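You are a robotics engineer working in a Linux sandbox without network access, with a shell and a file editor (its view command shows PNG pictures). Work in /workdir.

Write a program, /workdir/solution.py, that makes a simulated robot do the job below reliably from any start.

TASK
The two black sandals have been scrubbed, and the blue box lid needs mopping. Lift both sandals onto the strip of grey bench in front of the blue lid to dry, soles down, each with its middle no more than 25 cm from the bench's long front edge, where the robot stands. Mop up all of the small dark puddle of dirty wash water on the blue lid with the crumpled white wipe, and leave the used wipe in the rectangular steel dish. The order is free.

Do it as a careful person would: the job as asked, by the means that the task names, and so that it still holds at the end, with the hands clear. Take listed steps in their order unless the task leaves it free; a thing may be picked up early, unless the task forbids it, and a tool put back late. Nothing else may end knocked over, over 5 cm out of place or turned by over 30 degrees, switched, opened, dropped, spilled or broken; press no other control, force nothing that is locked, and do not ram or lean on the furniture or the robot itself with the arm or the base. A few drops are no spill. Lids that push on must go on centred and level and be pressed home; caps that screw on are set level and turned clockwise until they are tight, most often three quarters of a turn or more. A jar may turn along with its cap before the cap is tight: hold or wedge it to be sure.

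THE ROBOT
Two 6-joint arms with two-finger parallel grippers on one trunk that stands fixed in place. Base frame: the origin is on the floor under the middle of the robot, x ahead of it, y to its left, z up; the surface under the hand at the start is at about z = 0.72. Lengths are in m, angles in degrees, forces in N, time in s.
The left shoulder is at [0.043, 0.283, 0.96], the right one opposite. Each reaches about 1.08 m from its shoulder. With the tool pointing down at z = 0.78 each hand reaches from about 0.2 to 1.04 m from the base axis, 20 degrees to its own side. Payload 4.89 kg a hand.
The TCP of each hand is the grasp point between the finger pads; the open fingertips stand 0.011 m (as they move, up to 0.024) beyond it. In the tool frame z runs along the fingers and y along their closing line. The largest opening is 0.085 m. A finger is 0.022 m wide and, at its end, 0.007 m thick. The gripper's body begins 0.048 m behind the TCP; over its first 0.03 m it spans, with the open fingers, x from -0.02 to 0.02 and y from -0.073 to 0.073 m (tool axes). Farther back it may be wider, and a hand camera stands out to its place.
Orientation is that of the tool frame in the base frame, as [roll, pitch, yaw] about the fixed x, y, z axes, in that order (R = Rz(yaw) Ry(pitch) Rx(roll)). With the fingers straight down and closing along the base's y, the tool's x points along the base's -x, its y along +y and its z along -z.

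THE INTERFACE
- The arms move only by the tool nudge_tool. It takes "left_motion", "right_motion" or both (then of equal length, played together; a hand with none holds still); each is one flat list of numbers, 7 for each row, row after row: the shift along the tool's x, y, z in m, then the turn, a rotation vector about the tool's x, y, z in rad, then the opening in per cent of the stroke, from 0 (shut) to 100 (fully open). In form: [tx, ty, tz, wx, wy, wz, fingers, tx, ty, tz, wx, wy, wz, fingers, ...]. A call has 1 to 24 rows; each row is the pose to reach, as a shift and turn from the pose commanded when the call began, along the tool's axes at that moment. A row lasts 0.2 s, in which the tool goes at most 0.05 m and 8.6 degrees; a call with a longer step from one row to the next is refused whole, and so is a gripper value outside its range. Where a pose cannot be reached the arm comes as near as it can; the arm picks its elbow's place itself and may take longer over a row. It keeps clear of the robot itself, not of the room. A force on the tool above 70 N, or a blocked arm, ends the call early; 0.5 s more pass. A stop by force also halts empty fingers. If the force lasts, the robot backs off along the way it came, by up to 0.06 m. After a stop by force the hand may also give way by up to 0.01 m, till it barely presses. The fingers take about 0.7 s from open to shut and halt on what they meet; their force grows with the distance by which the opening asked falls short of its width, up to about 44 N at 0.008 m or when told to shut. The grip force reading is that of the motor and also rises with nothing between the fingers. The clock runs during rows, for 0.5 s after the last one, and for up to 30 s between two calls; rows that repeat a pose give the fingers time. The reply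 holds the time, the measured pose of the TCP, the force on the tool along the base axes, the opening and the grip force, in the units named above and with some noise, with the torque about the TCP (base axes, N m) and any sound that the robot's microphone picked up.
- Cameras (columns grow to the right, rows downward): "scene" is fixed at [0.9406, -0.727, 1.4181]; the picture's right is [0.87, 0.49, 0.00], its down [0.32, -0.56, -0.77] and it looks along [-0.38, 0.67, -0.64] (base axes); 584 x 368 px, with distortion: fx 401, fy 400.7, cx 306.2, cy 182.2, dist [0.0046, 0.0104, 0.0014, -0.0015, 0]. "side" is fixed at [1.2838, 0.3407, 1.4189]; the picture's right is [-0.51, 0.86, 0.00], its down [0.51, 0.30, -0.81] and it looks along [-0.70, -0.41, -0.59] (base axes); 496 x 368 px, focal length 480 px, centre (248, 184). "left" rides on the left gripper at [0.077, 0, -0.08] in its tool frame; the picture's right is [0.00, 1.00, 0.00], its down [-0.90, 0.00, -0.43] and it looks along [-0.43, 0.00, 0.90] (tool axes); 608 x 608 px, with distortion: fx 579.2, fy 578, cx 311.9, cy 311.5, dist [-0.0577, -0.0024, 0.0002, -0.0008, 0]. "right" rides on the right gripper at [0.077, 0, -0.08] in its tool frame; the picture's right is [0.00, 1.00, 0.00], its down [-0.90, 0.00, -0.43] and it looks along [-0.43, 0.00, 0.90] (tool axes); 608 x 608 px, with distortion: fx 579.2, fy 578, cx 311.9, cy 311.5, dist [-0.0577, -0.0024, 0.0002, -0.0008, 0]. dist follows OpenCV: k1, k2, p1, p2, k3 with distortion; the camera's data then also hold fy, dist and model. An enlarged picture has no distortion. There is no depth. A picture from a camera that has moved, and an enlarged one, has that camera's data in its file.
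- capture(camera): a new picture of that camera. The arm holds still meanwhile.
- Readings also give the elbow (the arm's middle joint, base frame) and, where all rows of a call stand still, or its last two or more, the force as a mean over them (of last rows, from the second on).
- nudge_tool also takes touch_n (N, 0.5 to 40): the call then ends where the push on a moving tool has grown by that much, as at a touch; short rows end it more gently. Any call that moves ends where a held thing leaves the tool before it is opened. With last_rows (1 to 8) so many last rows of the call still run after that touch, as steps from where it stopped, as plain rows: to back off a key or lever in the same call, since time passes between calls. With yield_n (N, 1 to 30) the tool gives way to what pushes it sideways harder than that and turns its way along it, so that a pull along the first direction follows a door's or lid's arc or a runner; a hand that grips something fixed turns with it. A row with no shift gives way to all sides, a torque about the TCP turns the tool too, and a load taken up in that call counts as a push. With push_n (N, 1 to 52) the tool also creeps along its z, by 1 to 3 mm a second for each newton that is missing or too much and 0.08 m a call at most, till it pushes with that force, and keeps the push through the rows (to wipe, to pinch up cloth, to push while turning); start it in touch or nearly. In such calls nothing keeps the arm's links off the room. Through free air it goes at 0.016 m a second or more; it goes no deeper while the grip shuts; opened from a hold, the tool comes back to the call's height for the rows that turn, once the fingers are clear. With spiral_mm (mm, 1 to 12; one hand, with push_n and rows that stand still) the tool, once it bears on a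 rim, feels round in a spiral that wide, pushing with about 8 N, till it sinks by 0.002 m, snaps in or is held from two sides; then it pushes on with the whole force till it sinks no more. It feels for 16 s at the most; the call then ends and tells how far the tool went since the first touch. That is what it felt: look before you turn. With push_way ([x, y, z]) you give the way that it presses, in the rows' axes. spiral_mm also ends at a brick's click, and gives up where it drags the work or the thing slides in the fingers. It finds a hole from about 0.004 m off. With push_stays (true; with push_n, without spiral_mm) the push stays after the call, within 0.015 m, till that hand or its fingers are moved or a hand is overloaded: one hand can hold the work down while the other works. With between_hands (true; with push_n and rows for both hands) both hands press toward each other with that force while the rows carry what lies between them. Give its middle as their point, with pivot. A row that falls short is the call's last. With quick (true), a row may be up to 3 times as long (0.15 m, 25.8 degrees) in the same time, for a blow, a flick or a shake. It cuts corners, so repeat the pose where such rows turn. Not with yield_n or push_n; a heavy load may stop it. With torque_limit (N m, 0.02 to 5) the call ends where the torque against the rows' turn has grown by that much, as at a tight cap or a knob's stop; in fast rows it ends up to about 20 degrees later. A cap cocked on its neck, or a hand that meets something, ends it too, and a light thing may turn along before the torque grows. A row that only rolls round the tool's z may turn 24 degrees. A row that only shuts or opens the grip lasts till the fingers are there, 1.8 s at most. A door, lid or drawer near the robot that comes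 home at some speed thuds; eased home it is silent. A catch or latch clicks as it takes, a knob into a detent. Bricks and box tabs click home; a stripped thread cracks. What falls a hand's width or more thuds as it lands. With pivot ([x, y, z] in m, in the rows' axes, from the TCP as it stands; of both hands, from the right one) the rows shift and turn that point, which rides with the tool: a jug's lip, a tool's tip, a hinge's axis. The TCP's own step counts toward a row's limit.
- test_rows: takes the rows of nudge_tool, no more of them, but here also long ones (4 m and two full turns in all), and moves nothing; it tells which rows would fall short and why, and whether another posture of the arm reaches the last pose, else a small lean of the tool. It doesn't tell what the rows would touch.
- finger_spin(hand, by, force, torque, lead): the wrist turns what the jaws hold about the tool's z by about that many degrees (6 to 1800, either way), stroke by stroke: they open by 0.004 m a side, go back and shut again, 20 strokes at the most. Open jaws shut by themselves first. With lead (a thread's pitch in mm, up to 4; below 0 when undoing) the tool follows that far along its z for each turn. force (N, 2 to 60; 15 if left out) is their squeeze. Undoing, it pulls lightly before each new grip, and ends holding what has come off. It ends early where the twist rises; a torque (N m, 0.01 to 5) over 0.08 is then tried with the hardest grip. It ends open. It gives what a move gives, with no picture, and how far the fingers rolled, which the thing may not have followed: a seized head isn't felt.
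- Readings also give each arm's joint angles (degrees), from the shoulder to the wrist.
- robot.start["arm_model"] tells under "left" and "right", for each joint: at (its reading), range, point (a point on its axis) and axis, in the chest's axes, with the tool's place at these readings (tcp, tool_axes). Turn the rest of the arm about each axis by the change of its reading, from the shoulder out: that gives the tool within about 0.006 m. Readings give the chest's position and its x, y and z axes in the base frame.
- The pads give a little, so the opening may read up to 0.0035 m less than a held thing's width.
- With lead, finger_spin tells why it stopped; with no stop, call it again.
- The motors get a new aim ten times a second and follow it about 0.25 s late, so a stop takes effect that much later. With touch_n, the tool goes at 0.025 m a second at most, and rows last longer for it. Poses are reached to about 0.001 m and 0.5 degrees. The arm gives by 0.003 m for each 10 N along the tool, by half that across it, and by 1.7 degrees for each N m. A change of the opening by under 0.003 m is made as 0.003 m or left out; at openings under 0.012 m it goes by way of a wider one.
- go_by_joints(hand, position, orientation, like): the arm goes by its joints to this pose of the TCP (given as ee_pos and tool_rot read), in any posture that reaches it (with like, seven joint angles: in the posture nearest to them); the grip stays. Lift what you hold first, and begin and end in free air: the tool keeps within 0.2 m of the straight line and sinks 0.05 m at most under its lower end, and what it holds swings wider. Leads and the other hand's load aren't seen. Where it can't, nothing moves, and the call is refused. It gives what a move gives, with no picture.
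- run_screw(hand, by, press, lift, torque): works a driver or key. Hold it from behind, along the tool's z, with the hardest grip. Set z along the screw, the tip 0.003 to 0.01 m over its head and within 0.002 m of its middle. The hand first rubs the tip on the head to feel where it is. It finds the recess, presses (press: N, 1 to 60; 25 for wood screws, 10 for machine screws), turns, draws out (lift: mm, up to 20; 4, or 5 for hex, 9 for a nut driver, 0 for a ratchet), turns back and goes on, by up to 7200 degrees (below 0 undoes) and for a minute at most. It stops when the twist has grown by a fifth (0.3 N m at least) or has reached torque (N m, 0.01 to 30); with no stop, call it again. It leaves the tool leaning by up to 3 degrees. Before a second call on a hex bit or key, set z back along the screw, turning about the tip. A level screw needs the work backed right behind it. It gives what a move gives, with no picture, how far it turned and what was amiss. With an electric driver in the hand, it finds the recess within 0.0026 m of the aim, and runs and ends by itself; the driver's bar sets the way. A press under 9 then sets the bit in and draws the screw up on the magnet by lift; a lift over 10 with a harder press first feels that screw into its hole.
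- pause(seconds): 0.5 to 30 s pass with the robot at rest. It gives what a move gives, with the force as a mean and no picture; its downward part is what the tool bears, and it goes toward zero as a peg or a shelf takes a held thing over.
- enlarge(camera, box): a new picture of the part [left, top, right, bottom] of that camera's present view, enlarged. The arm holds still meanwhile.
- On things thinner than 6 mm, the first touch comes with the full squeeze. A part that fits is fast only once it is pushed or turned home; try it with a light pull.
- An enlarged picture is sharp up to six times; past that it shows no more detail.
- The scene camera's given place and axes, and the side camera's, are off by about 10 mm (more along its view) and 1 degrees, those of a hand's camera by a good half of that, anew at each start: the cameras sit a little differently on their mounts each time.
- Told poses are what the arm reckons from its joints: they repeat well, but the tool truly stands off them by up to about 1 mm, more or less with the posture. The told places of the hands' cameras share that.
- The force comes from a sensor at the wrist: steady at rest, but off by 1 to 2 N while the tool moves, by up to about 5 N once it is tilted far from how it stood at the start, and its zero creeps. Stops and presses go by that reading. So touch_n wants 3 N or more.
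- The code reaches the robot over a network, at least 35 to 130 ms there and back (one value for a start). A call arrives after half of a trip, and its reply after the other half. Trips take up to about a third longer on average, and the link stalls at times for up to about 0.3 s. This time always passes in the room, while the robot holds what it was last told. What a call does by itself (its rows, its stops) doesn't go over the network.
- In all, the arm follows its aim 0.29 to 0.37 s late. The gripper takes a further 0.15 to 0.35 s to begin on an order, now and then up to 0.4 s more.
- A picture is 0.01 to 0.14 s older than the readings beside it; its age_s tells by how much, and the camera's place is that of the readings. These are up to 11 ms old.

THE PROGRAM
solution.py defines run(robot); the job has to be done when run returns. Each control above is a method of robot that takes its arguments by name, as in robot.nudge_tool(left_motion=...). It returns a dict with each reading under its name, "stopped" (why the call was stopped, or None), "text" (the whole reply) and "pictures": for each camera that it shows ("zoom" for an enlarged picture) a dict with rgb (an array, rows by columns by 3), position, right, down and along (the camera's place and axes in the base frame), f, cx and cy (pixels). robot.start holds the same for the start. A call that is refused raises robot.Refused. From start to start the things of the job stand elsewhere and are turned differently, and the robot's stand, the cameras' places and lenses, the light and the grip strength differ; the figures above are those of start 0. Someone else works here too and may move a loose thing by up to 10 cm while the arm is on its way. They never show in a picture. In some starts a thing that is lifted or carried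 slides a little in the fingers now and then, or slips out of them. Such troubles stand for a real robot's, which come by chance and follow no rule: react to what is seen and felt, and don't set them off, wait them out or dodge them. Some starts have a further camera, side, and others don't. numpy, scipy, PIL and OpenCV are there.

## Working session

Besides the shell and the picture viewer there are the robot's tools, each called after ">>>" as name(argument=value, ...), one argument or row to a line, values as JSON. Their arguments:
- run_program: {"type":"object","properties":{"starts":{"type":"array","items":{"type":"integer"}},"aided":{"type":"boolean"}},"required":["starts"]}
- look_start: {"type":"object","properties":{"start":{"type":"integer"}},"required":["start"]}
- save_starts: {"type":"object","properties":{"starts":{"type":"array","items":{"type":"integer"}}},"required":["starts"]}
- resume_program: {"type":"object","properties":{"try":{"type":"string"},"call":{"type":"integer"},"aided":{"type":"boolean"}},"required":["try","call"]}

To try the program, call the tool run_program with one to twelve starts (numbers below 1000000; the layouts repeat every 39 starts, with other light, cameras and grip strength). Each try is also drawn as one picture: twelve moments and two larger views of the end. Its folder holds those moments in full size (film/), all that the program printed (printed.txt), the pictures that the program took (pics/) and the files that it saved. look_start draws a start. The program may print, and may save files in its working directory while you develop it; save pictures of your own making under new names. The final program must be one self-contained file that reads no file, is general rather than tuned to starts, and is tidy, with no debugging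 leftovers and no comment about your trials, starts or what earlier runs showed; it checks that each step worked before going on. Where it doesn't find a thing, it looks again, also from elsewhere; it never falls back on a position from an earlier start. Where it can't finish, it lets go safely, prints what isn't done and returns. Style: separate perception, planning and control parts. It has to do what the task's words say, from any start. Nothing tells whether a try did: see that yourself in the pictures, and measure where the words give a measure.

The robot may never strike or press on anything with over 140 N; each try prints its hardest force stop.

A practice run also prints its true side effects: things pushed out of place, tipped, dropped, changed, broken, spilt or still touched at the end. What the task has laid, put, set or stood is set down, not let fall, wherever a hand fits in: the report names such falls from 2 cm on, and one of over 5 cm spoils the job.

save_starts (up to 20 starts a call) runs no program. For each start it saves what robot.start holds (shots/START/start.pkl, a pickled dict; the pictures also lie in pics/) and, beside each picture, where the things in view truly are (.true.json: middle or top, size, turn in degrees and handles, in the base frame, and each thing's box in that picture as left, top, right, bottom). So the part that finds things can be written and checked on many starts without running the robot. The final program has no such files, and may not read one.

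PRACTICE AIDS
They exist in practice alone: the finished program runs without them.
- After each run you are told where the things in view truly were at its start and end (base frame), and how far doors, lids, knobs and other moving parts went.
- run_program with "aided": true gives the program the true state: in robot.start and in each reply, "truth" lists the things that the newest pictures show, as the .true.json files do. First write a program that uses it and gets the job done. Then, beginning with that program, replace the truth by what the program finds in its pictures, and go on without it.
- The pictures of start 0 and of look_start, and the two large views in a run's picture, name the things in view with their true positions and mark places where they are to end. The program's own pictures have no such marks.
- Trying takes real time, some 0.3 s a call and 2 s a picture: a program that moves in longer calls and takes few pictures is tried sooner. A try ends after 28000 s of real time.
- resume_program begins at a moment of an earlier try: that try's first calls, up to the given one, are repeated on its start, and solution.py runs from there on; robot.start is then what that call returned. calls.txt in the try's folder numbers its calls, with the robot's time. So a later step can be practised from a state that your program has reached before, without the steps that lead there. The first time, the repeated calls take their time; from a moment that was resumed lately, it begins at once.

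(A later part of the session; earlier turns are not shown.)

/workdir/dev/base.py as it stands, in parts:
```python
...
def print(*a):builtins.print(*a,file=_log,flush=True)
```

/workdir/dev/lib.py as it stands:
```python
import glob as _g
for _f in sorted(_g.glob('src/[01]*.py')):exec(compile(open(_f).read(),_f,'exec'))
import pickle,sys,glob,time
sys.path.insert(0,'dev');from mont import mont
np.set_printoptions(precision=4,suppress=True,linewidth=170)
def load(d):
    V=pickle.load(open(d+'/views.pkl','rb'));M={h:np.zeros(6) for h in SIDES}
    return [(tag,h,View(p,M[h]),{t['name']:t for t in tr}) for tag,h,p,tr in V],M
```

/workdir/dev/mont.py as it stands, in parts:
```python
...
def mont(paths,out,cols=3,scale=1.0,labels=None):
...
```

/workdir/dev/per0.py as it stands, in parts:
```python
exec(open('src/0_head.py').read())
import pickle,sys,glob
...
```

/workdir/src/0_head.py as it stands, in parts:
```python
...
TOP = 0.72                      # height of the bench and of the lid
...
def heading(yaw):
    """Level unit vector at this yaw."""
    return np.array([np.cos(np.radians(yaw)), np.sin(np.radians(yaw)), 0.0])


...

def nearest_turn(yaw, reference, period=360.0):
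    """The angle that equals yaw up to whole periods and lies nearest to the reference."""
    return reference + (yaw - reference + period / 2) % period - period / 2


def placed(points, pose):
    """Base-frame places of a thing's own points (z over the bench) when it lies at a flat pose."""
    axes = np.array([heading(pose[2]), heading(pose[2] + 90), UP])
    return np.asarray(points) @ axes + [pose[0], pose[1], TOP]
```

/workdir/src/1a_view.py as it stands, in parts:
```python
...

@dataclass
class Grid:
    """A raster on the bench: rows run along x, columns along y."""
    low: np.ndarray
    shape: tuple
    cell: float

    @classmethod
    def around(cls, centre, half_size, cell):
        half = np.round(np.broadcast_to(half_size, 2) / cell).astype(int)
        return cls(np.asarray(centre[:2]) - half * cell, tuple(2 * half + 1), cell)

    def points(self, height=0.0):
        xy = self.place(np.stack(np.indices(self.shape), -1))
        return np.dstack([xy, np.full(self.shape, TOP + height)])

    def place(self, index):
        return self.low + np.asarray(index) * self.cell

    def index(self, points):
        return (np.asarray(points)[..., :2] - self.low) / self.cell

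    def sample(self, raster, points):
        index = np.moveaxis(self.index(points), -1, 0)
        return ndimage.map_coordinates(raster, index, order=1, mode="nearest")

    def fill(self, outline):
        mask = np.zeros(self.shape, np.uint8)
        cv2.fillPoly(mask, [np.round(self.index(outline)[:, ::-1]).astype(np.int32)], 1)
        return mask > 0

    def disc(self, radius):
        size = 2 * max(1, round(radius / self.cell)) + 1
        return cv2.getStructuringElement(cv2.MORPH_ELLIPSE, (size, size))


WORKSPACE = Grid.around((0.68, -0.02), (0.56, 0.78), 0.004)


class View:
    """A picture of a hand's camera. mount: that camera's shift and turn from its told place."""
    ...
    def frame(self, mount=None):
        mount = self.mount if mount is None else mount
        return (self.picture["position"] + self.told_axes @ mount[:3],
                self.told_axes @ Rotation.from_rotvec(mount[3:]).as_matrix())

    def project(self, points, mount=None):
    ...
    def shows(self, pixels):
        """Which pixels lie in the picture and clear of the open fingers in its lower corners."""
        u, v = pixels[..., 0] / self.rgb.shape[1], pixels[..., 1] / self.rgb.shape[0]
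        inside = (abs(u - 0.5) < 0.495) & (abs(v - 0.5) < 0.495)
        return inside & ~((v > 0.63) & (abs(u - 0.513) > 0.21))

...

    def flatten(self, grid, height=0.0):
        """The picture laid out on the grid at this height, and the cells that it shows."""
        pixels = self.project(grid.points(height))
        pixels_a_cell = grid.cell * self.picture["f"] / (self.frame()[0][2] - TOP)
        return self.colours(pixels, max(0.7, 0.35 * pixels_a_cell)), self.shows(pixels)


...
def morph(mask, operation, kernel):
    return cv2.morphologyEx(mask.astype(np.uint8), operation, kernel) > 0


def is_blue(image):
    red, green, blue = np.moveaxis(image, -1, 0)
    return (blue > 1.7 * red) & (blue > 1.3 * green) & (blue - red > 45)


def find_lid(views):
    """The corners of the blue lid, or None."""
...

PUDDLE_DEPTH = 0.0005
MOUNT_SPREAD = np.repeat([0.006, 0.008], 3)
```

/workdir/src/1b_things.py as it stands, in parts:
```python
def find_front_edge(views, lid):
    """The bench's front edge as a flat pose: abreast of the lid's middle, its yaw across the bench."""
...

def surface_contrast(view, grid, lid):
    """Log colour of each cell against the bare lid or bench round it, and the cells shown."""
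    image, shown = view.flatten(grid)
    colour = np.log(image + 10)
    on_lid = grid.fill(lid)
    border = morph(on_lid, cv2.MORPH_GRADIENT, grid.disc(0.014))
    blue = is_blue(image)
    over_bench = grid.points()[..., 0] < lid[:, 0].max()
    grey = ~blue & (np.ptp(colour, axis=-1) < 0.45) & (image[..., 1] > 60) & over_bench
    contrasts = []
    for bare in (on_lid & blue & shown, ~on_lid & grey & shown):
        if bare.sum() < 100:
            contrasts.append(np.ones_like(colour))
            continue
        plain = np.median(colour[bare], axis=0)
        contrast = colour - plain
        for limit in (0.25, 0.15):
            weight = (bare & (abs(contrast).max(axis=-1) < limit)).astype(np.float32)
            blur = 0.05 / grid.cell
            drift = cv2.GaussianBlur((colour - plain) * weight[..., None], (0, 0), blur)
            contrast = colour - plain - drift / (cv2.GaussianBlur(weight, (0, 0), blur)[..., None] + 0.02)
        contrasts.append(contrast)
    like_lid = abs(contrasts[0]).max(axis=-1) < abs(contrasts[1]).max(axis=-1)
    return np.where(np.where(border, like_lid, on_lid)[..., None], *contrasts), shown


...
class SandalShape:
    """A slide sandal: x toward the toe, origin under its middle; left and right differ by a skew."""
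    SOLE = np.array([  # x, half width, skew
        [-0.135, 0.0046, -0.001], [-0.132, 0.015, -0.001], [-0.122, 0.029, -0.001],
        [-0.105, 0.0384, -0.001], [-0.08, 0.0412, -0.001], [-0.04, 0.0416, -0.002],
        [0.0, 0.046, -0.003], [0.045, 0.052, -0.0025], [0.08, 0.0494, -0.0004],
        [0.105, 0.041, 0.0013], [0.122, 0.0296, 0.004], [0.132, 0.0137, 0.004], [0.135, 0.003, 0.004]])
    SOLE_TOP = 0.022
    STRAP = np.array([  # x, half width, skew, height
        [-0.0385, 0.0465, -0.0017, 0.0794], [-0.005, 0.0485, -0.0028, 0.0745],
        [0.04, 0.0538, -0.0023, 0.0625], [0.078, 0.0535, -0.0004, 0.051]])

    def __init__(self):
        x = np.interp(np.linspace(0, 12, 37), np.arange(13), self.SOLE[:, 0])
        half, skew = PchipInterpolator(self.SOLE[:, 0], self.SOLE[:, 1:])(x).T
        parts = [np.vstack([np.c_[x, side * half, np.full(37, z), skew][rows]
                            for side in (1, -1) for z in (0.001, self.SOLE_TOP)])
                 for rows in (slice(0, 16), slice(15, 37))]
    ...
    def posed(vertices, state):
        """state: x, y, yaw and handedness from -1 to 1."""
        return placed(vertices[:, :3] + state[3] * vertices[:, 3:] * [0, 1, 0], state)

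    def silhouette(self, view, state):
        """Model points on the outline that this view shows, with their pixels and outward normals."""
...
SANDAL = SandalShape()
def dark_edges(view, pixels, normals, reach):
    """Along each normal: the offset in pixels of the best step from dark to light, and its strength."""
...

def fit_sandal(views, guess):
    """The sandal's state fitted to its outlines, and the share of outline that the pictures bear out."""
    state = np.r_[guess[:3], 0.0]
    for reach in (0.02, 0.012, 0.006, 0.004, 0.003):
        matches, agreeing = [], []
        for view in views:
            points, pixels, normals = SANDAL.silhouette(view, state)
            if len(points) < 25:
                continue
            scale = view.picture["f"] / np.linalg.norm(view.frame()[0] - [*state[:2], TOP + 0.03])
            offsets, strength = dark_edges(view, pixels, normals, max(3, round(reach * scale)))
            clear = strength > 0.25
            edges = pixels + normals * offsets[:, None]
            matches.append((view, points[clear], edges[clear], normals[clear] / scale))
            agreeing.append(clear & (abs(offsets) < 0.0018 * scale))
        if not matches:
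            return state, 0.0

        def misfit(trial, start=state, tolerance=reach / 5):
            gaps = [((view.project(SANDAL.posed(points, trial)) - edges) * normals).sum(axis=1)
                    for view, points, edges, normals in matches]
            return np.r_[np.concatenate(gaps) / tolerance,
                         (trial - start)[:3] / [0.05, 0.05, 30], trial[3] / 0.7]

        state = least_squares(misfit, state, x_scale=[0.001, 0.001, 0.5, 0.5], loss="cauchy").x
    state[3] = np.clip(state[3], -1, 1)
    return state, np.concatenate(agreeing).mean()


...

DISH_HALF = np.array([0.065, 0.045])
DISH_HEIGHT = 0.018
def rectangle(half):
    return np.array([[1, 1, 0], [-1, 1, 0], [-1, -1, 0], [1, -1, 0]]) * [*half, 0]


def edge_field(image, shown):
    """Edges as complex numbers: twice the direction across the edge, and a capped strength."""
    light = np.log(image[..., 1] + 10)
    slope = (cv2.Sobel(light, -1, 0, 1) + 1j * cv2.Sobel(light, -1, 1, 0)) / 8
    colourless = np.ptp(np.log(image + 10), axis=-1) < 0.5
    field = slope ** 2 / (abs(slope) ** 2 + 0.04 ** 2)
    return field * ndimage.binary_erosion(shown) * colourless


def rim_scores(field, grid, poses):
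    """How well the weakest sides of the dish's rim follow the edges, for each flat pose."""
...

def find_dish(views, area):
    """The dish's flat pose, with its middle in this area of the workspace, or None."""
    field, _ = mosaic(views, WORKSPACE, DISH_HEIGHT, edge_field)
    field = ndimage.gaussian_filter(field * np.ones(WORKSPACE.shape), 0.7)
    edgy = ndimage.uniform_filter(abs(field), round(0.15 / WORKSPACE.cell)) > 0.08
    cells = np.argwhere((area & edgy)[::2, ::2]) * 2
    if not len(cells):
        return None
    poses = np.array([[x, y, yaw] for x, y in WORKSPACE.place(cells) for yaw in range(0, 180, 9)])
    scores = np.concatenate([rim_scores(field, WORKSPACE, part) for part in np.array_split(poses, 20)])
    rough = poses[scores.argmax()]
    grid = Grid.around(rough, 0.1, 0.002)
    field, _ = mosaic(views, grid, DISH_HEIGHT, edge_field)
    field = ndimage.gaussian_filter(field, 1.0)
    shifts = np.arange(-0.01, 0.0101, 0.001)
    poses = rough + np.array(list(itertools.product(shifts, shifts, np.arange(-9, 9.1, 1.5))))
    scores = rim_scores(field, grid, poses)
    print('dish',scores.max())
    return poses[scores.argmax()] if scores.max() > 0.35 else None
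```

```bash
cd /workdir && python3 - <<'E'
import re
p='src/1a_view.py';s=open(p).read()
s=s.replace("\nPUDDLE_DEPTH = 0.0005\nMOUNT_SPREAD = np.repeat([0.006, 0.008], 3)","").rstrip()+"\n"
s=s.replace('''WORKSPACE = Grid.around((0.68, -0.02), (0.56, 0.78), 0.004)
''','''WORKSPACE = Grid.around((0.68, -0.02), (0.56, 0.78), 0.004)
PUDDLE_DEPTH = 0.0005
MOUNT_SPREAD = np.repeat([0.006, 0.008], 3)     # how far a camera may sit off its told place: m, rad
''')
s=s.replace('''    def flatten(self, grid, height=0.0):''','''    def field(self, cell=0.004):
        """A grid that covers what the picture shows of the bench."""
        origin, axes = self.frame()
        distance = (TOP - origin[2]) / axes[2, 2]
        return Grid.around(origin + distance * axes[:, 2], 0.05 + 0.7 * distance, cell)

    def flatten(self, grid, height=0.0):''')
open(p,'w').write(s)
p='src/1b_things.py';s=open(p).read()
a=s.index('def fit_sandal');b=s.index('DISH_HALF =')
s=s[:a]+'''def fit_sandal(view, guess):
    """The sandal's state fitted to its outline, and the share of outline that the picture bears out."""
    state = np.r_[guess[:3], 0.0]
    scale = view.picture["f"] / np.linalg.norm(view.frame()[0] - [*state[:2], TOP + 0.03])
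    for reach in (0.02, 0.012, 0.006, 0.004, 0.003):
        points, pixels, normals = SANDAL.silhouette(view, state)
        if len(points) < 40:
            return state, 0.0
        offsets, strength = dark_edges(view, pixels, normals, max(3, round(reach * scale)))
        clear = strength > 0.25
        match = points[clear], (pixels + normals * offsets[:, None])[clear], normals[clear] / scale

        def misfit(trial, points, edges, normals, start=state, tolerance=reach / 5):
            gaps = ((view.project(SANDAL.posed(points, trial)) - edges) * normals).sum(axis=1)
            return np.r_[gaps / tolerance, (trial - start)[:3] / [0.05, 0.05, 30], trial[3] / 0.7]

        state = least_squares(misfit, state, x_scale=[0.001, 0.001, 0.5, 0.5], loss="cauchy", args=match).x
    state[3] = np.clip(state[3], -1, 1)
    return state, np.mean(clear & (abs(offsets) < 0.0018 * scale))


def share_shown(view, outline):
    return view.shows(view.project(outline)).mean()


def find_sandals(view, bench):
    """States of the sandals that this view shows lying sole down on the bench or the lid."""
    grid = view.field()
    image, shown = view.flatten(grid, SANDAL.SOLE_TOP)
    green = image[..., 1]
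    dark = np.clip((0.75 - green / np.percentile(green[shown], 70)) / 0.25, 0, 1) * ~is_blue(image) * shown
    patch = Grid.around((0, 0), 0.17, grid.cell)
    yaws = np.arange(0, 360, 10)
    scores = []
    for yaw in yaws:
        body = patch.fill(placed(SANDAL.outline, (0, 0, yaw)))
        front = body & (patch.points() @ heading(yaw) > SANDAL.STRAP[0, 0])
        rim = body & ~morph(body, cv2.MORPH_ERODE, patch.disc(0.008))
        ring = morph(body, cv2.MORPH_DILATE, patch.disc(0.02)) & ~body
        scores.append(cv2.filter2D(dark, -1, 0.6 * front / front.sum() + 0.4 * rim / rim.sum() - ring / ring.sum()))
    best, best_yaw = np.max(scores, axis=0) * bench.covers(grid.points()), yaws[np.argmax(scores, axis=0)]
    found = []
    for _ in range(4):
        peak = np.unravel_index(best.argmax(), best.shape)
        if best[peak] < 0.3:
            break
        guess = np.r_[grid.place(peak), best_yaw[peak]]
        ahead = heading(guess[2])[:2]
        state, quality = max((fit_sandal(view, guess + [*(shift * ahead), turn])
                              for turn in (0, 180) for shift in (-0.03, 0, 0.03)), key=lambda fit: fit[1])
        if (quality > SANDAL.GOOD_FIT and share_shown(view, placed(SANDAL.outline, state)) > 0.6
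                and all(apart(state, other) > 0.08 for other in found)):
            found.append(state)
            guess = state
        best[grid.fill(placed(SANDAL.outline * 1.4, guess))] = 0
    return found


'''+s[b:]
a=s.index('def find_dish')
s=s[:a]+'''def find_dish(view, bench):
    """The flat pose of the dish and how well its rim shows, or None."""
    grid = view.field()
    field = ndimage.gaussian_filter(edge_field(*view.flatten(grid, DISH_HEIGHT)), 0.7)
    edgy = ndimage.uniform_filter(abs(field), round(0.15 / grid.cell)) > 0.06
    cells = np.argwhere((edgy & bench.covers(grid.points()))[::2, ::2]) * 2
    if not len(cells):
        return None
    poses = np.array([[x, y, yaw] for x, y in grid.place(cells) for yaw in range(0, 180, 9)])
    scores = np.concatenate([rim_scores(field, grid, part) for part in np.array_split(poses, 12)])
    rough = poses[scores.argmax()]
    grid = Grid.around(rough, 0.1, 0.002)
    field = ndimage.gaussian_filter(edge_field(*view.flatten(grid, DISH_HEIGHT)), 1.0)
    shifts = np.arange(-0.01, 0.0101, 0.001)
    poses = rough + np.array(list(itertools.product(shifts, shifts, np.arange(-9, 9.1, 1.5))))
    scores = rim_scores(field, grid, poses)
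    return (poses[scores.argmax()], scores.max()) if scores.max() > 0.2 else None
'''
s=s.replace('''    SOLE_TOP = 0.022
''','''    SOLE_TOP = 0.022
    GOOD_FIT = 0.55
''')
s=s.replace('''def surface_contrast(''','''@dataclass
class Bench:
    """The lid's corners and the bench's front edge."""
    lid: np.ndarray
    front: np.ndarray

    def local(self, points):
        """How far behind the front edge these places lie, and how far left of the lid's middle."""
        offsets = np.asarray(points)[..., :2] - self.front[:2]
        return offsets @ heading(self.front[2])[:2], offsets @ heading(self.front[2] + 90)[:2]

    def covers(self, points, margin=-0.02):
        """Which places lie on the bench or the lid, by this margin. Behind, both end together."""
        depth, left = self.local(points)
        lid_depth, lid_left = self.local(self.lid)
        return ((depth > margin) & (depth < np.sort(lid_depth)[2] - margin)
                & ((left < lid_left.max() - margin) | (depth < lid_depth.min() - 0.06)))


def surface_contrast(''')
open(p,'w').write(s)
p='src/0_head.py';s=open(p).read()
s=s.replace('''def nearest_turn''','''def apart(one, other):
    """Level distance between two places."""
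    return np.hypot(one[0] - other[0], one[1] - other[1])


def nearest_turn''')
open(p,'w').write(s)
E
cat > dev/t2.py <<'E'
exec(open('dev/lib.py').read())
MM=pickle.load(open('dev/mounts.pkl','rb'));ims=[]
for d in sorted(glob.glob('runs/018_start*')):
    V,M=load(d)
    for h in M:M[h][:]=MM[d][h]
    S=[v for tag,h,v,t in V if tag=='survey']+[V[2][2],V[10][2]];t0=time.time()
    lid=find_lid(S);B=Bench(lid,find_front_edge(S,lid));print(d)
    for i in (0,1,2,7,8,9,10):
        v,T=V[i][2:];s='';F=find_sandals(v,B)
        for n in('black right sandal','black left sandal'):
            if n not in T:continue
            t=T[n];g=np.r_[t['centre'][:2],t['yaw']];sh=share_shown(v,placed(SANDAL.outline,g));m=[f for f in F if apart(f,g)<.05];F=[f for f in F if apart(f,g)>=.05]
            if m:s+=' %s sh%.1f e%.0f/%.0f q%.2f'%(n[6],sh,apart(m[0],g)*1e3,nearest_turn(m[0][2]-g[2],0),fit_sandal(v,m[0])[1])
            elif sh>.6:s+=' %s sh%.1f MISS q%.2f'%(n[6],sh,fit_sandal(v,g)[1])
        if F:s+=' FALSE %s'%F
        D=find_dish(v,B);t=T.get('steel dish for used swabs');sh=0
        if t:g=np.r_[t['centre'][:2],t['yaw']];sh=share_shown(v,placed(rectangle(DISH_HALF),g))
        if D:s+=' dish sh%.1f q%.2f %s'%(sh,D[1],'%s %.0f'%(((D[0]-g)[:2]*1e3).round(),nearest_turn(D[0][2]-g[2],0,180)) if t else 'FALSE')
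        elif sh>.7:s+=' dish MISS'
        if s:print('  ',i,s)
print(time.time()-t0)
E
python3 dev/t2.py
```

```text
runs/018_start0
   0  dish sh0.0 q0.22 [288. 590.] 49
   1  r sh0.7 e1/-0 q0.93 dish sh0.0 q0.24 [325. 462.] 4
   2  r sh0.8 e0/-1 q0.61 dish sh0.0 q0.26 [350. 474.] 13
   7  dish sh1.0 q0.71 [-2. -1.] -0
   8  dish sh0.0 q0.31 [ 382. -410.] -26
   9  l sh1.0 e0/-1 q0.72 dish sh0.0 q0.38 [595. 129.] 32
   10  dish sh0.0 q0.28 [396. 399.] -5
runs/018_start12
   0  dish sh0.0 q0.21 [-107.  983.] 69
   1  r sh0.7 e1/-0 q0.92 dish sh0.0 q0.34 [157. 955.] -20
   2  r sh0.7 e3/-1 q0.60
   8  dish sh1.0 q0.73 [-1. -6.] -2
   9  l sh1.0 e2/-1 q0.97 dish sh0.0 q0.55 [387. 192.] -87
runs/018_start17
   1  r sh0.9 e2/-1 q0.78 dish sh0.0 q0.29 [514. 553.] 46
   2  r sh0.9 e1/0 q0.82 dish sh0.0 q0.39 [229. 590.] -39
   7  dish sh1.0 q0.61 [-4.  2.] -2
   8  dish sh0.0 q0.22 [ 246. -312.] -32
   9  l sh0.6 MISS q0.48 dish sh0.0 q0.32 [453. 127.] -15
   10  dish sh0.0 q0.26 [163. 554.] 48
runs/018_start19
   0  dish sh0.0 q0.22 [188. 469.] 14
   1  r sh0.7 e0/-0 q0.75 dish sh0.0 q0.33 [263. 557.] 17
   2  r sh0.8 e2/-1 q0.56 dish sh0.2 q0.24 [253. 350.] -22
   7  dish sh0.5 q0.28 [-11. -14.] 0
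   8  dish sh0.0 q0.29 [ 288. -563.] -61
   9  l sh0.8 e3/4 q0.58 dish sh0.0 q0.28 [503.  -2.] -6
   10  dish sh0.0 q0.28 [298. 278.] -49
runs/018_start21
   0  dish sh0.0 q0.23 [232. 494.] 28
   1  r sh0.7 e1/-0 q0.92
   2  r sh0.8 e2/-1 q0.63 l sh0.7 e1/0 q0.70 dish sh0.0 q0.24 [293. 379.] -8
   7  dish sh0.8 q0.57 [-6. -9.] -2
   8  dish sh0.0 q0.30 [ 324. -505.] -47
   9  l sh0.8 e1/-0 q0.84 dish sh0.0 q0.40 [395.  70.] -66
   10  l sh0.9 e0/0 q0.66 dish sh0.0 q0.29 [338. 304.] -29
runs/018_start25
   0  dish sh0.0 q0.21 [208. 697.] 30
   1  r sh0.7 e1/-0 q0.80 dish sh0.0 q0.30 [281. 783.] 34
   2  r sh0.8 e0/-1 q0.57 dish sh0.0 q0.25 [271. 580.] -3
   7  dish sh1.0 q0.65 [-10.  -5.] 2
   8  dish sh0.0 q0.28 [ 308. -336.] -45
   9  l sh0.6 e0/0 q0.74 dish sh0.0 q0.46 [501. 138.] -68
   10  dish sh0.0 q0.23 [316. 502.] -32
runs/018_start3
   1  r sh0.9 e1/-0 q0.91 dish sh0.0 q0.27 [237. 694.] -30
   2  r sh0.8 e1/-0 q0.57 dish sh0.0 q0.24 [250. 486.] -63
   7  dish sh0.8 q0.23 [-18.  -1.] 2
   9  dish sh0.0 q0.50 [499.  46.] -84
   10  dish sh0.0 q0.25 [295. 408.] -87
runs/018_start8
   0  dish sh0.0 q0.23 [ -2. 660.] 7
   1  r sh0.7 e1/0 q0.74 dish sh0.0 q0.30 [ 68. 743.] 12
   2  r sh0.8 e2/-1 q0.53 dish sh0.0 q0.26 [ 59. 540.] -29
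   7  dish sh0.5 q0.46 [-13.  -7.] -0
   8  dish sh0.2 q0.28 [  91. -348.] -66
   9  l sh0.9 e0/0 q0.67 dish sh0.5 q0.34 [ 93. 199.] 13
   10  r sh0.6 e1/-0 q0.57 l sh0.6 e0/-0 q0.76 dish sh0.2 q0.33 [133. 410.] -41
8.456922054290771
```

```bash
cd /workdir && cat > dev/t3.py <<'E'
exec(open('dev/lib.py').read())
MM=pickle.load(open('dev/mounts.pkl','rb'));ims=[]
def get(k,i):
    d=f'runs/018_start{k}';V,M=load(d)
    for h in M:M[h][:]=MM[d][h]
    return V[i][2:]
def crop(im,px,m=20,size=460):
    c=(px.min(0)+px.max(0))/2;h=np.ptp(px,axis=0).max()/2+m;s=size/2/h
    return cv2.warpAffine(im,np.array([[s,0,size/2-s*c[0]],[0,s,size/2-s*c[1]]]),(size,size),flags=cv2.INTER_CUBIC),lambda p:tuple(np.round((p-c)*s+size/2).astype(int))
for k,i,n in((8,2,'right'),(19,9,'left'),(17,9,'left'),(0,2,'right')):
    v,T=get(k,i);t=T[f'black {n} sandal'];st,q=fit_sandal(v,np.r_[t['centre'][:2],t['yaw']]);_,px,nm=SANDAL.silhouette(v,st)
    im,f=crop((255*(v.rgb[...,::-1]/255)**.6).astype('uint8'),px);o,s=dark_edges(v,px,nm,4)
    for p,a,b in zip(px,o,s):cv2.circle(im,f(p),2,(0,0,255) if b<.25 else (0,255,255) if abs(a)>2.3 else (0,255,0),-1)
    ims.append(im)
for k,i in((25,7),(21,7),(3,7),(12,8)):
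    v,T=get(k,i);t=T['steel dish for used swabs'];px=v.project(placed(rectangle(DISH_HALF)+[0,0,.018],np.r_[t['centre'][:2],t['yaw']]))
    im,f=crop(v.rgb[...,::-1].astype('uint8'),px);cv2.polylines(im,[np.array([f(p) for p in px])],True,(0,255,0),1);ims.append(im)
mont(ims,'view/a.png',4,1)
E
python3 dev/t3.py
```

```text
(no output)
```

View /workdir/view/a.png

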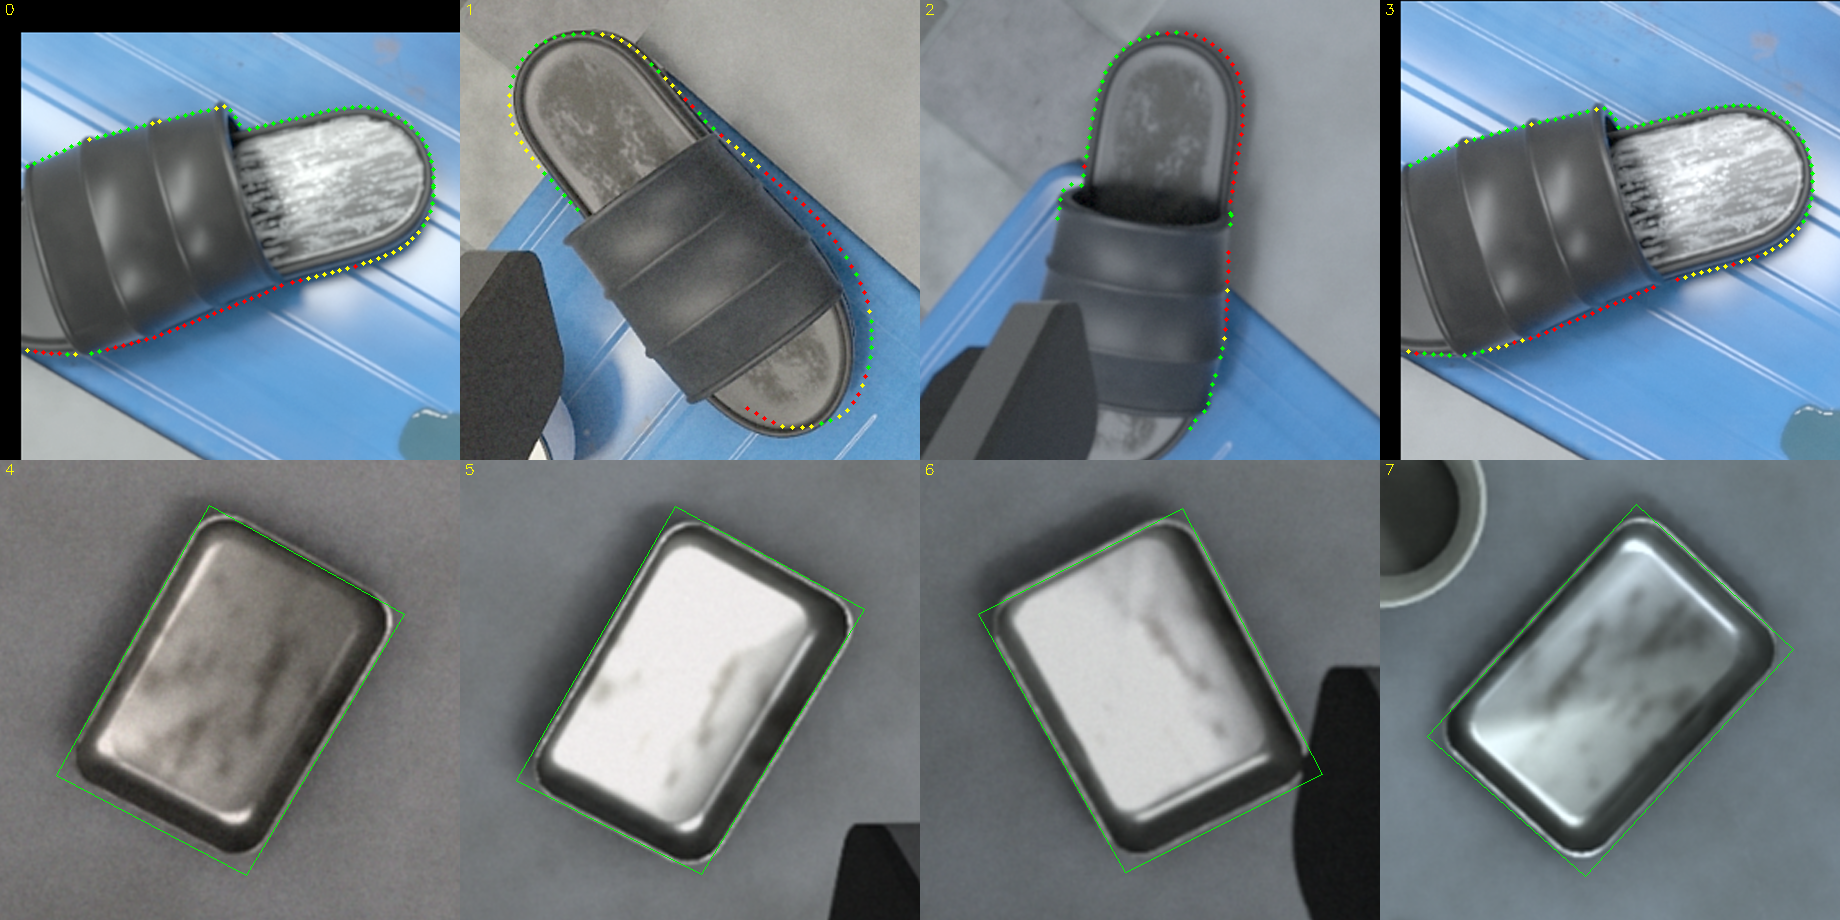

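```bash
cd /workdir && python3 - <<'E'
p='src/1b_things.py';s=open(p).read()
s=s.replace('''    return state, np.mean(clear & (abs(offsets) < 0.0018 * scale))
''','''    sharp = np.where(points[:, 2] > 0.01, 1.0, 0.1)       # the sole's lower edge fades into its shadow
    return state, np.average(clear & (abs(offsets) < 0.002 * scale), weights=sharp)
''')
a=s.index('def edge_field')
s=s[:a]+'''def wall_scores(light, grid, poses):
    """For each flat pose: how much darker the dish's four inner walls are than its floor and the bench."""
    along = np.linspace(-0.6, 0.6, 8)
    turn = np.exp(1j * np.radians(poses[:, 2:]))

    def brightness(normal, inset):
        line = normal * (1 + 1j * along)
        rim = line.real * DISH_HALF[0] + 1j * line.imag * DISH_HALF[1]
        line = (rim - normal * inset) * turn
        return grid.sample(light, np.stack([poses[:, :1] + line.real, poses[:, 1:2] + line.imag], -1))

    sides = []
    for normal in (1, 1j, -1, -1j):
        wall = brightness(normal, 0.005)
        outside = np.minimum(brightness(normal, -0.004) - wall, 0.8).mean(axis=1)
        inside = np.minimum(brightness(normal, 0.024) - wall, 0.4).mean(axis=1)
        sides.append(np.minimum(outside, 0.5 * outside + inside))
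    return np.sort(sides, axis=0).T @ [0.4, 0.3, 0.15, 0.15]


def find_dish(view, bench, sandals):
    """The flat pose of the dish and how clearly it shows, or None."""
    grid = view.field(0.003)
    image, shown = view.flatten(grid, DISH_HEIGHT)
    light = np.log(image[..., 1:].mean(axis=-1) + 10)
    valleys = cv2.morphologyEx(light, cv2.MORPH_BLACKHAT, grid.disc(0.012)) > 0.2
    likely = ndimage.uniform_filter(valleys * 1.0, round(0.13 / grid.cell)) > 0.06
    likely &= bench.covers(grid.points(), 0.03) & morph(shown, cv2.MORPH_ERODE, grid.disc(0.04))
    for sandal in sandals:
        likely &= ~grid.fill(placed(SANDAL.outline * 1.2, sandal))
    cells = np.argwhere(likely[::2, ::2]) * 2
    if not len(cells):
        return None
    poses = np.array([[x, y, yaw] for x, y in grid.place(cells) for yaw in range(0, 180, 10)])
    soft = cv2.GaussianBlur(light, (0, 0), 0.7)
    scores = np.concatenate([wall_scores(soft, grid, part) for part in np.array_split(poses, 12)])
    shifts = np.arange(-0.008, 0.0081, 0.001)
    poses = poses[scores.argmax()] + np.array(list(itertools.product(shifts, shifts, range(-8, 9, 2))))
    scores = wall_scores(light, grid, poses)
    return (poses[scores.argmax()], scores.max()) if scores.max() > 0.1 else None
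'''
open(p,'w').write(s)
p='dev/t2.py';s=open(p).read()
s=s.replace("F=find_sandals(v,B)","F=F0=find_sandals(v,B)").replace("find_dish(v,B)","find_dish(v,B,F0)").replace("if t else 'FALSE'","if t and apart(D[0],g)<.05 else 'FALSE'").replace("if s:print('  ',i,s)","if s:print('|',i,s,end='')").replace("print(d)","print('\\n'+d[9:],end='')")
open(p,'w').write(s)
E
python3 dev/t2.py
```

```text
start0| 0  dish sh0.0 q0.14 FALSE| 1  r sh0.7 e1/-0 q0.99| 2  r sh0.8 e0/-1 q0.90 dish sh0.0 q0.16 FALSE| 7  dish sh1.0 q0.34 [-2. -1.] -1| 9  l sh1.0 e0/-1 q0.92| 10  dish sh0.0 q0.47 FALSE
start12| 0  dish sh0.0 q0.12 FALSE| 1  r sh0.7 e1/-0 q0.94| 2  r sh0.7 e3/-1 q0.87 dish sh0.0 q0.11 FALSE| 8  dish sh1.0 q0.25 [-1. -4.] -2| 9  l sh1.0 e2/-1 q0.97| 10  dish sh0.0 q0.46 FALSE
start17| 0  dish sh0.0 q0.11 FALSE| 1  r sh0.9 e2/-1 q0.87 dish sh0.0 q0.20 FALSE| 2  r sh0.9 e1/0 q0.93 dish sh0.0 q0.13 FALSE| 7  dish sh1.0 q0.15 [-4. -2.] 0| 9  l sh0.6 e1/-0 q0.85| 10  dish sh0.0 q0.19 FALSE
start19| 0  dish sh0.0 q0.11 FALSE| 1  r sh0.7 e0/-0 q0.94 dish sh0.0 q0.11 FALSE| 2  r sh0.8 e2/-1 q0.88 dish sh0.2 q0.19 FALSE| 7  dish sh0.5 q0.11 FALSE| 9  l sh0.8 e1/175 q0.73 dish sh0.0 q0.11 FALSE| 10  dish sh0.0 q0.47 FALSE
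start21| 0  dish sh0.0 q0.15 FALSE| 1  r sh0.7 e1/-0 q0.97| 2  r sh0.8 e2/-1 q0.89 l sh0.7 e1/0 q0.85 dish sh0.0 q0.10 FALSE| 7  dish sh0.8 q0.12 FALSE| 9  l sh0.8 e1/-0 q0.92| 10  l sh0.9 e0/0 q0.85 dish sh0.0 q0.47 FALSE
start25| 0  dish sh0.0 q0.11 FALSE| 1  r sh0.7 e1/-0 q0.95 dish sh0.0 q0.11 FALSE| 2  r sh0.8 e0/-1 q0.88 dish sh0.0 q0.11 FALSE| 7  dish sh1.0 q0.28 [-4.  1.] 0| 8  dish sh0.0 q0.10 FALSE| 9  l sh0.6 e0/0 q0.81 dish sh0.0 q0.13 FALSE| 10  dish sh0.0 q0.46 FALSE
start3| 1  r sh0.9 e1/-0 q0.95 dish sh0.0 q0.10 FALSE| 2  r sh0.8 e1/-0 q0.88 dish sh0.0 q0.11 FALSE| 7  dish sh0.8 q0.12 FALSE| 9  dish sh0.0 q0.18 FALSE| 10  dish sh0.0 q0.46 FALSE
start8| 0  dish sh0.0 q0.11 FALSE| 1  r sh0.7 e1/0 q0.96 dish sh0.0 q0.13 FALSE| 2  r sh0.8 e1/-0 q0.87 dish sh0.0 q0.13 FALSE| 7  dish sh0.5 q0.17 [-35. -17.] 89| 8  dish sh0.2 q0.14 FALSE| 9  l sh0.9 e0/0 q0.93 dish sh0.5 q0.11 FALSE| 10  r sh0.6 e1/-0 q0.82 l sh0.6 e0/-0 q0.86 dish sh0.2 q0.11 FALSE8.146850824356079
```

```bash
cd /workdir && python3 - <<'E'
p='src/1b_things.py';s=open(p).read()
a=s.index('def wall_scores')
s=s[:a]+'''def edge_field(view, grid):
    """Colourless edges at the rim's height, as complex numbers: twice their angle, a capped strength."""
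    image, shown = view.flatten(grid, DISH_HEIGHT)
    light = np.log(image[..., 1] + 10)
    slope = (cv2.Sobel(light, -1, 0, 1) + 1j * cv2.Sobel(light, -1, 1, 0)) / 8
    field = slope ** 2 / (abs(slope) ** 2 + 0.04 ** 2)
    return field * ndimage.binary_erosion(shown) * (np.ptp(np.log(image + 10), axis=-1) < 0.5)


def rim_scores(field, grid, poses):
    """For each flat pose: how well the dish's rim, above all its weakest side, follows outermost edges."""
    along = np.linspace(-0.7, 0.7, 10)
    turn = np.exp(1j * np.radians(poses[:, 2:]))

    def edges(normal, outset):
        line = normal * (1 + 1j * along)
        line = (line.real * DISH_HALF[0] + 1j * line.imag * DISH_HALF[1] + normal * outset) * turn
        values = grid.sample(field, np.stack([poses[:, :1] + line.real, poses[:, 1:2] + line.imag], -1))
        return (values * np.conj(normal * turn) ** 2).real.mean(axis=1)

    sides = [edges(normal, -0.001) - 0.5 * np.maximum(edges(normal, 0.009), 0) for normal in (1, 1j, -1, -1j)]
    return np.sort(sides, axis=0).T @ [0.4, 0.3, 0.15, 0.15]


def find_dish(view, bench, sandals):
    """The flat pose of the dish and how clearly it shows, or None."""
    grid = view.field()
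    field = ndimage.gaussian_filter(edge_field(view, grid), 0.7)
    likely = (ndimage.uniform_filter(abs(field), round(0.15 / grid.cell)) > 0.06) & bench.covers(grid.points())
    for sandal in sandals:
        likely &= ~morph(grid.fill(placed(SANDAL.outline, sandal)), cv2.MORPH_DILATE, grid.disc(0.035))
    cells = np.argwhere(likely[::2, ::2]) * 2
    if not len(cells):
        return None
    poses = np.array([[x, y, yaw] for x, y in grid.place(cells) for yaw in range(0, 180, 9)])
    rough = poses[np.concatenate([rim_scores(field, grid, part) for part in np.array_split(poses, 12)]).argmax()]
    grid = Grid.around(rough, 0.11, 0.002)
    shifts = np.arange(-0.012, 0.0121, 0.001)
    poses = rough + np.array(list(itertools.product(shifts, shifts, np.arange(-9, 9.1, 1.5))))
    scores = rim_scores(ndimage.gaussian_filter(edge_field(view, grid), 1.0), grid, poses)
    return (poses[scores.argmax()], scores.max()) if scores.max() > 0.2 else None
'''
s=s.replace("GOOD_FIT = 0.55","GOOD_FIT = 0.7")
open(p,'w').write(s)
p='dev/t2.py';s=open(p).read()
s=s.replace("find_dish(v,B,F0)","find_dish(v,B,[np.r_[t['centre'][:2],t['yaw']] for n,t in T.items() if 'sandal' in n])").replace("if m:s+=","if m:'' and ''+")
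open(p,'w').write(s)
E
python3 dev/t2.py
```

```text
start0| 0  dish sh0.0 q0.21 FALSE| 1  dish sh0.0 q0.26 FALSE| 7  dish sh1.0 q0.55 [-8. -6.] -0| 8  dish sh0.0 q0.30 FALSE| 10  dish sh0.0 q0.23 FALSE
start12| 1  dish sh0.0 q0.30 FALSE| 8  dish sh1.0 q0.53 [-7. -8.] -2
start17| 7  dish sh1.0 q0.45 [-7.  6.] 0| 8  dish sh0.0 q0.23 FALSE
start19| 1  dish sh0.0 q0.35 FALSE| 7  dish sh0.5 q0.27 [-13. -13.] 2| 8  dish sh0.0 q0.27 FALSE
start21| 0  dish sh0.0 q0.21 FALSE| 1  dish sh0.0 q0.30 FALSE| 7  dish sh0.8 q0.43 [ -6. -10.] -4| 8  dish sh0.0 q0.30 FALSE
start25| 1  dish sh0.0 q0.32 FALSE| 7  dish sh1.0 q0.45 [-11.  -5.] 2| 8  dish sh0.0 q0.27 FALSE
start3| 1  dish sh0.0 q0.26 FALSE| 7  dish MISS
start8| 0  dish sh0.0 q0.22 FALSE| 1  dish sh0.0 q0.35 FALSE| 7  dish sh0.5 q0.37 [-15.  -6.] -0| 8  dish sh0.2 q0.28 FALSE| 10  dish sh0.2 q0.26 FALSE8.842809200286865
```

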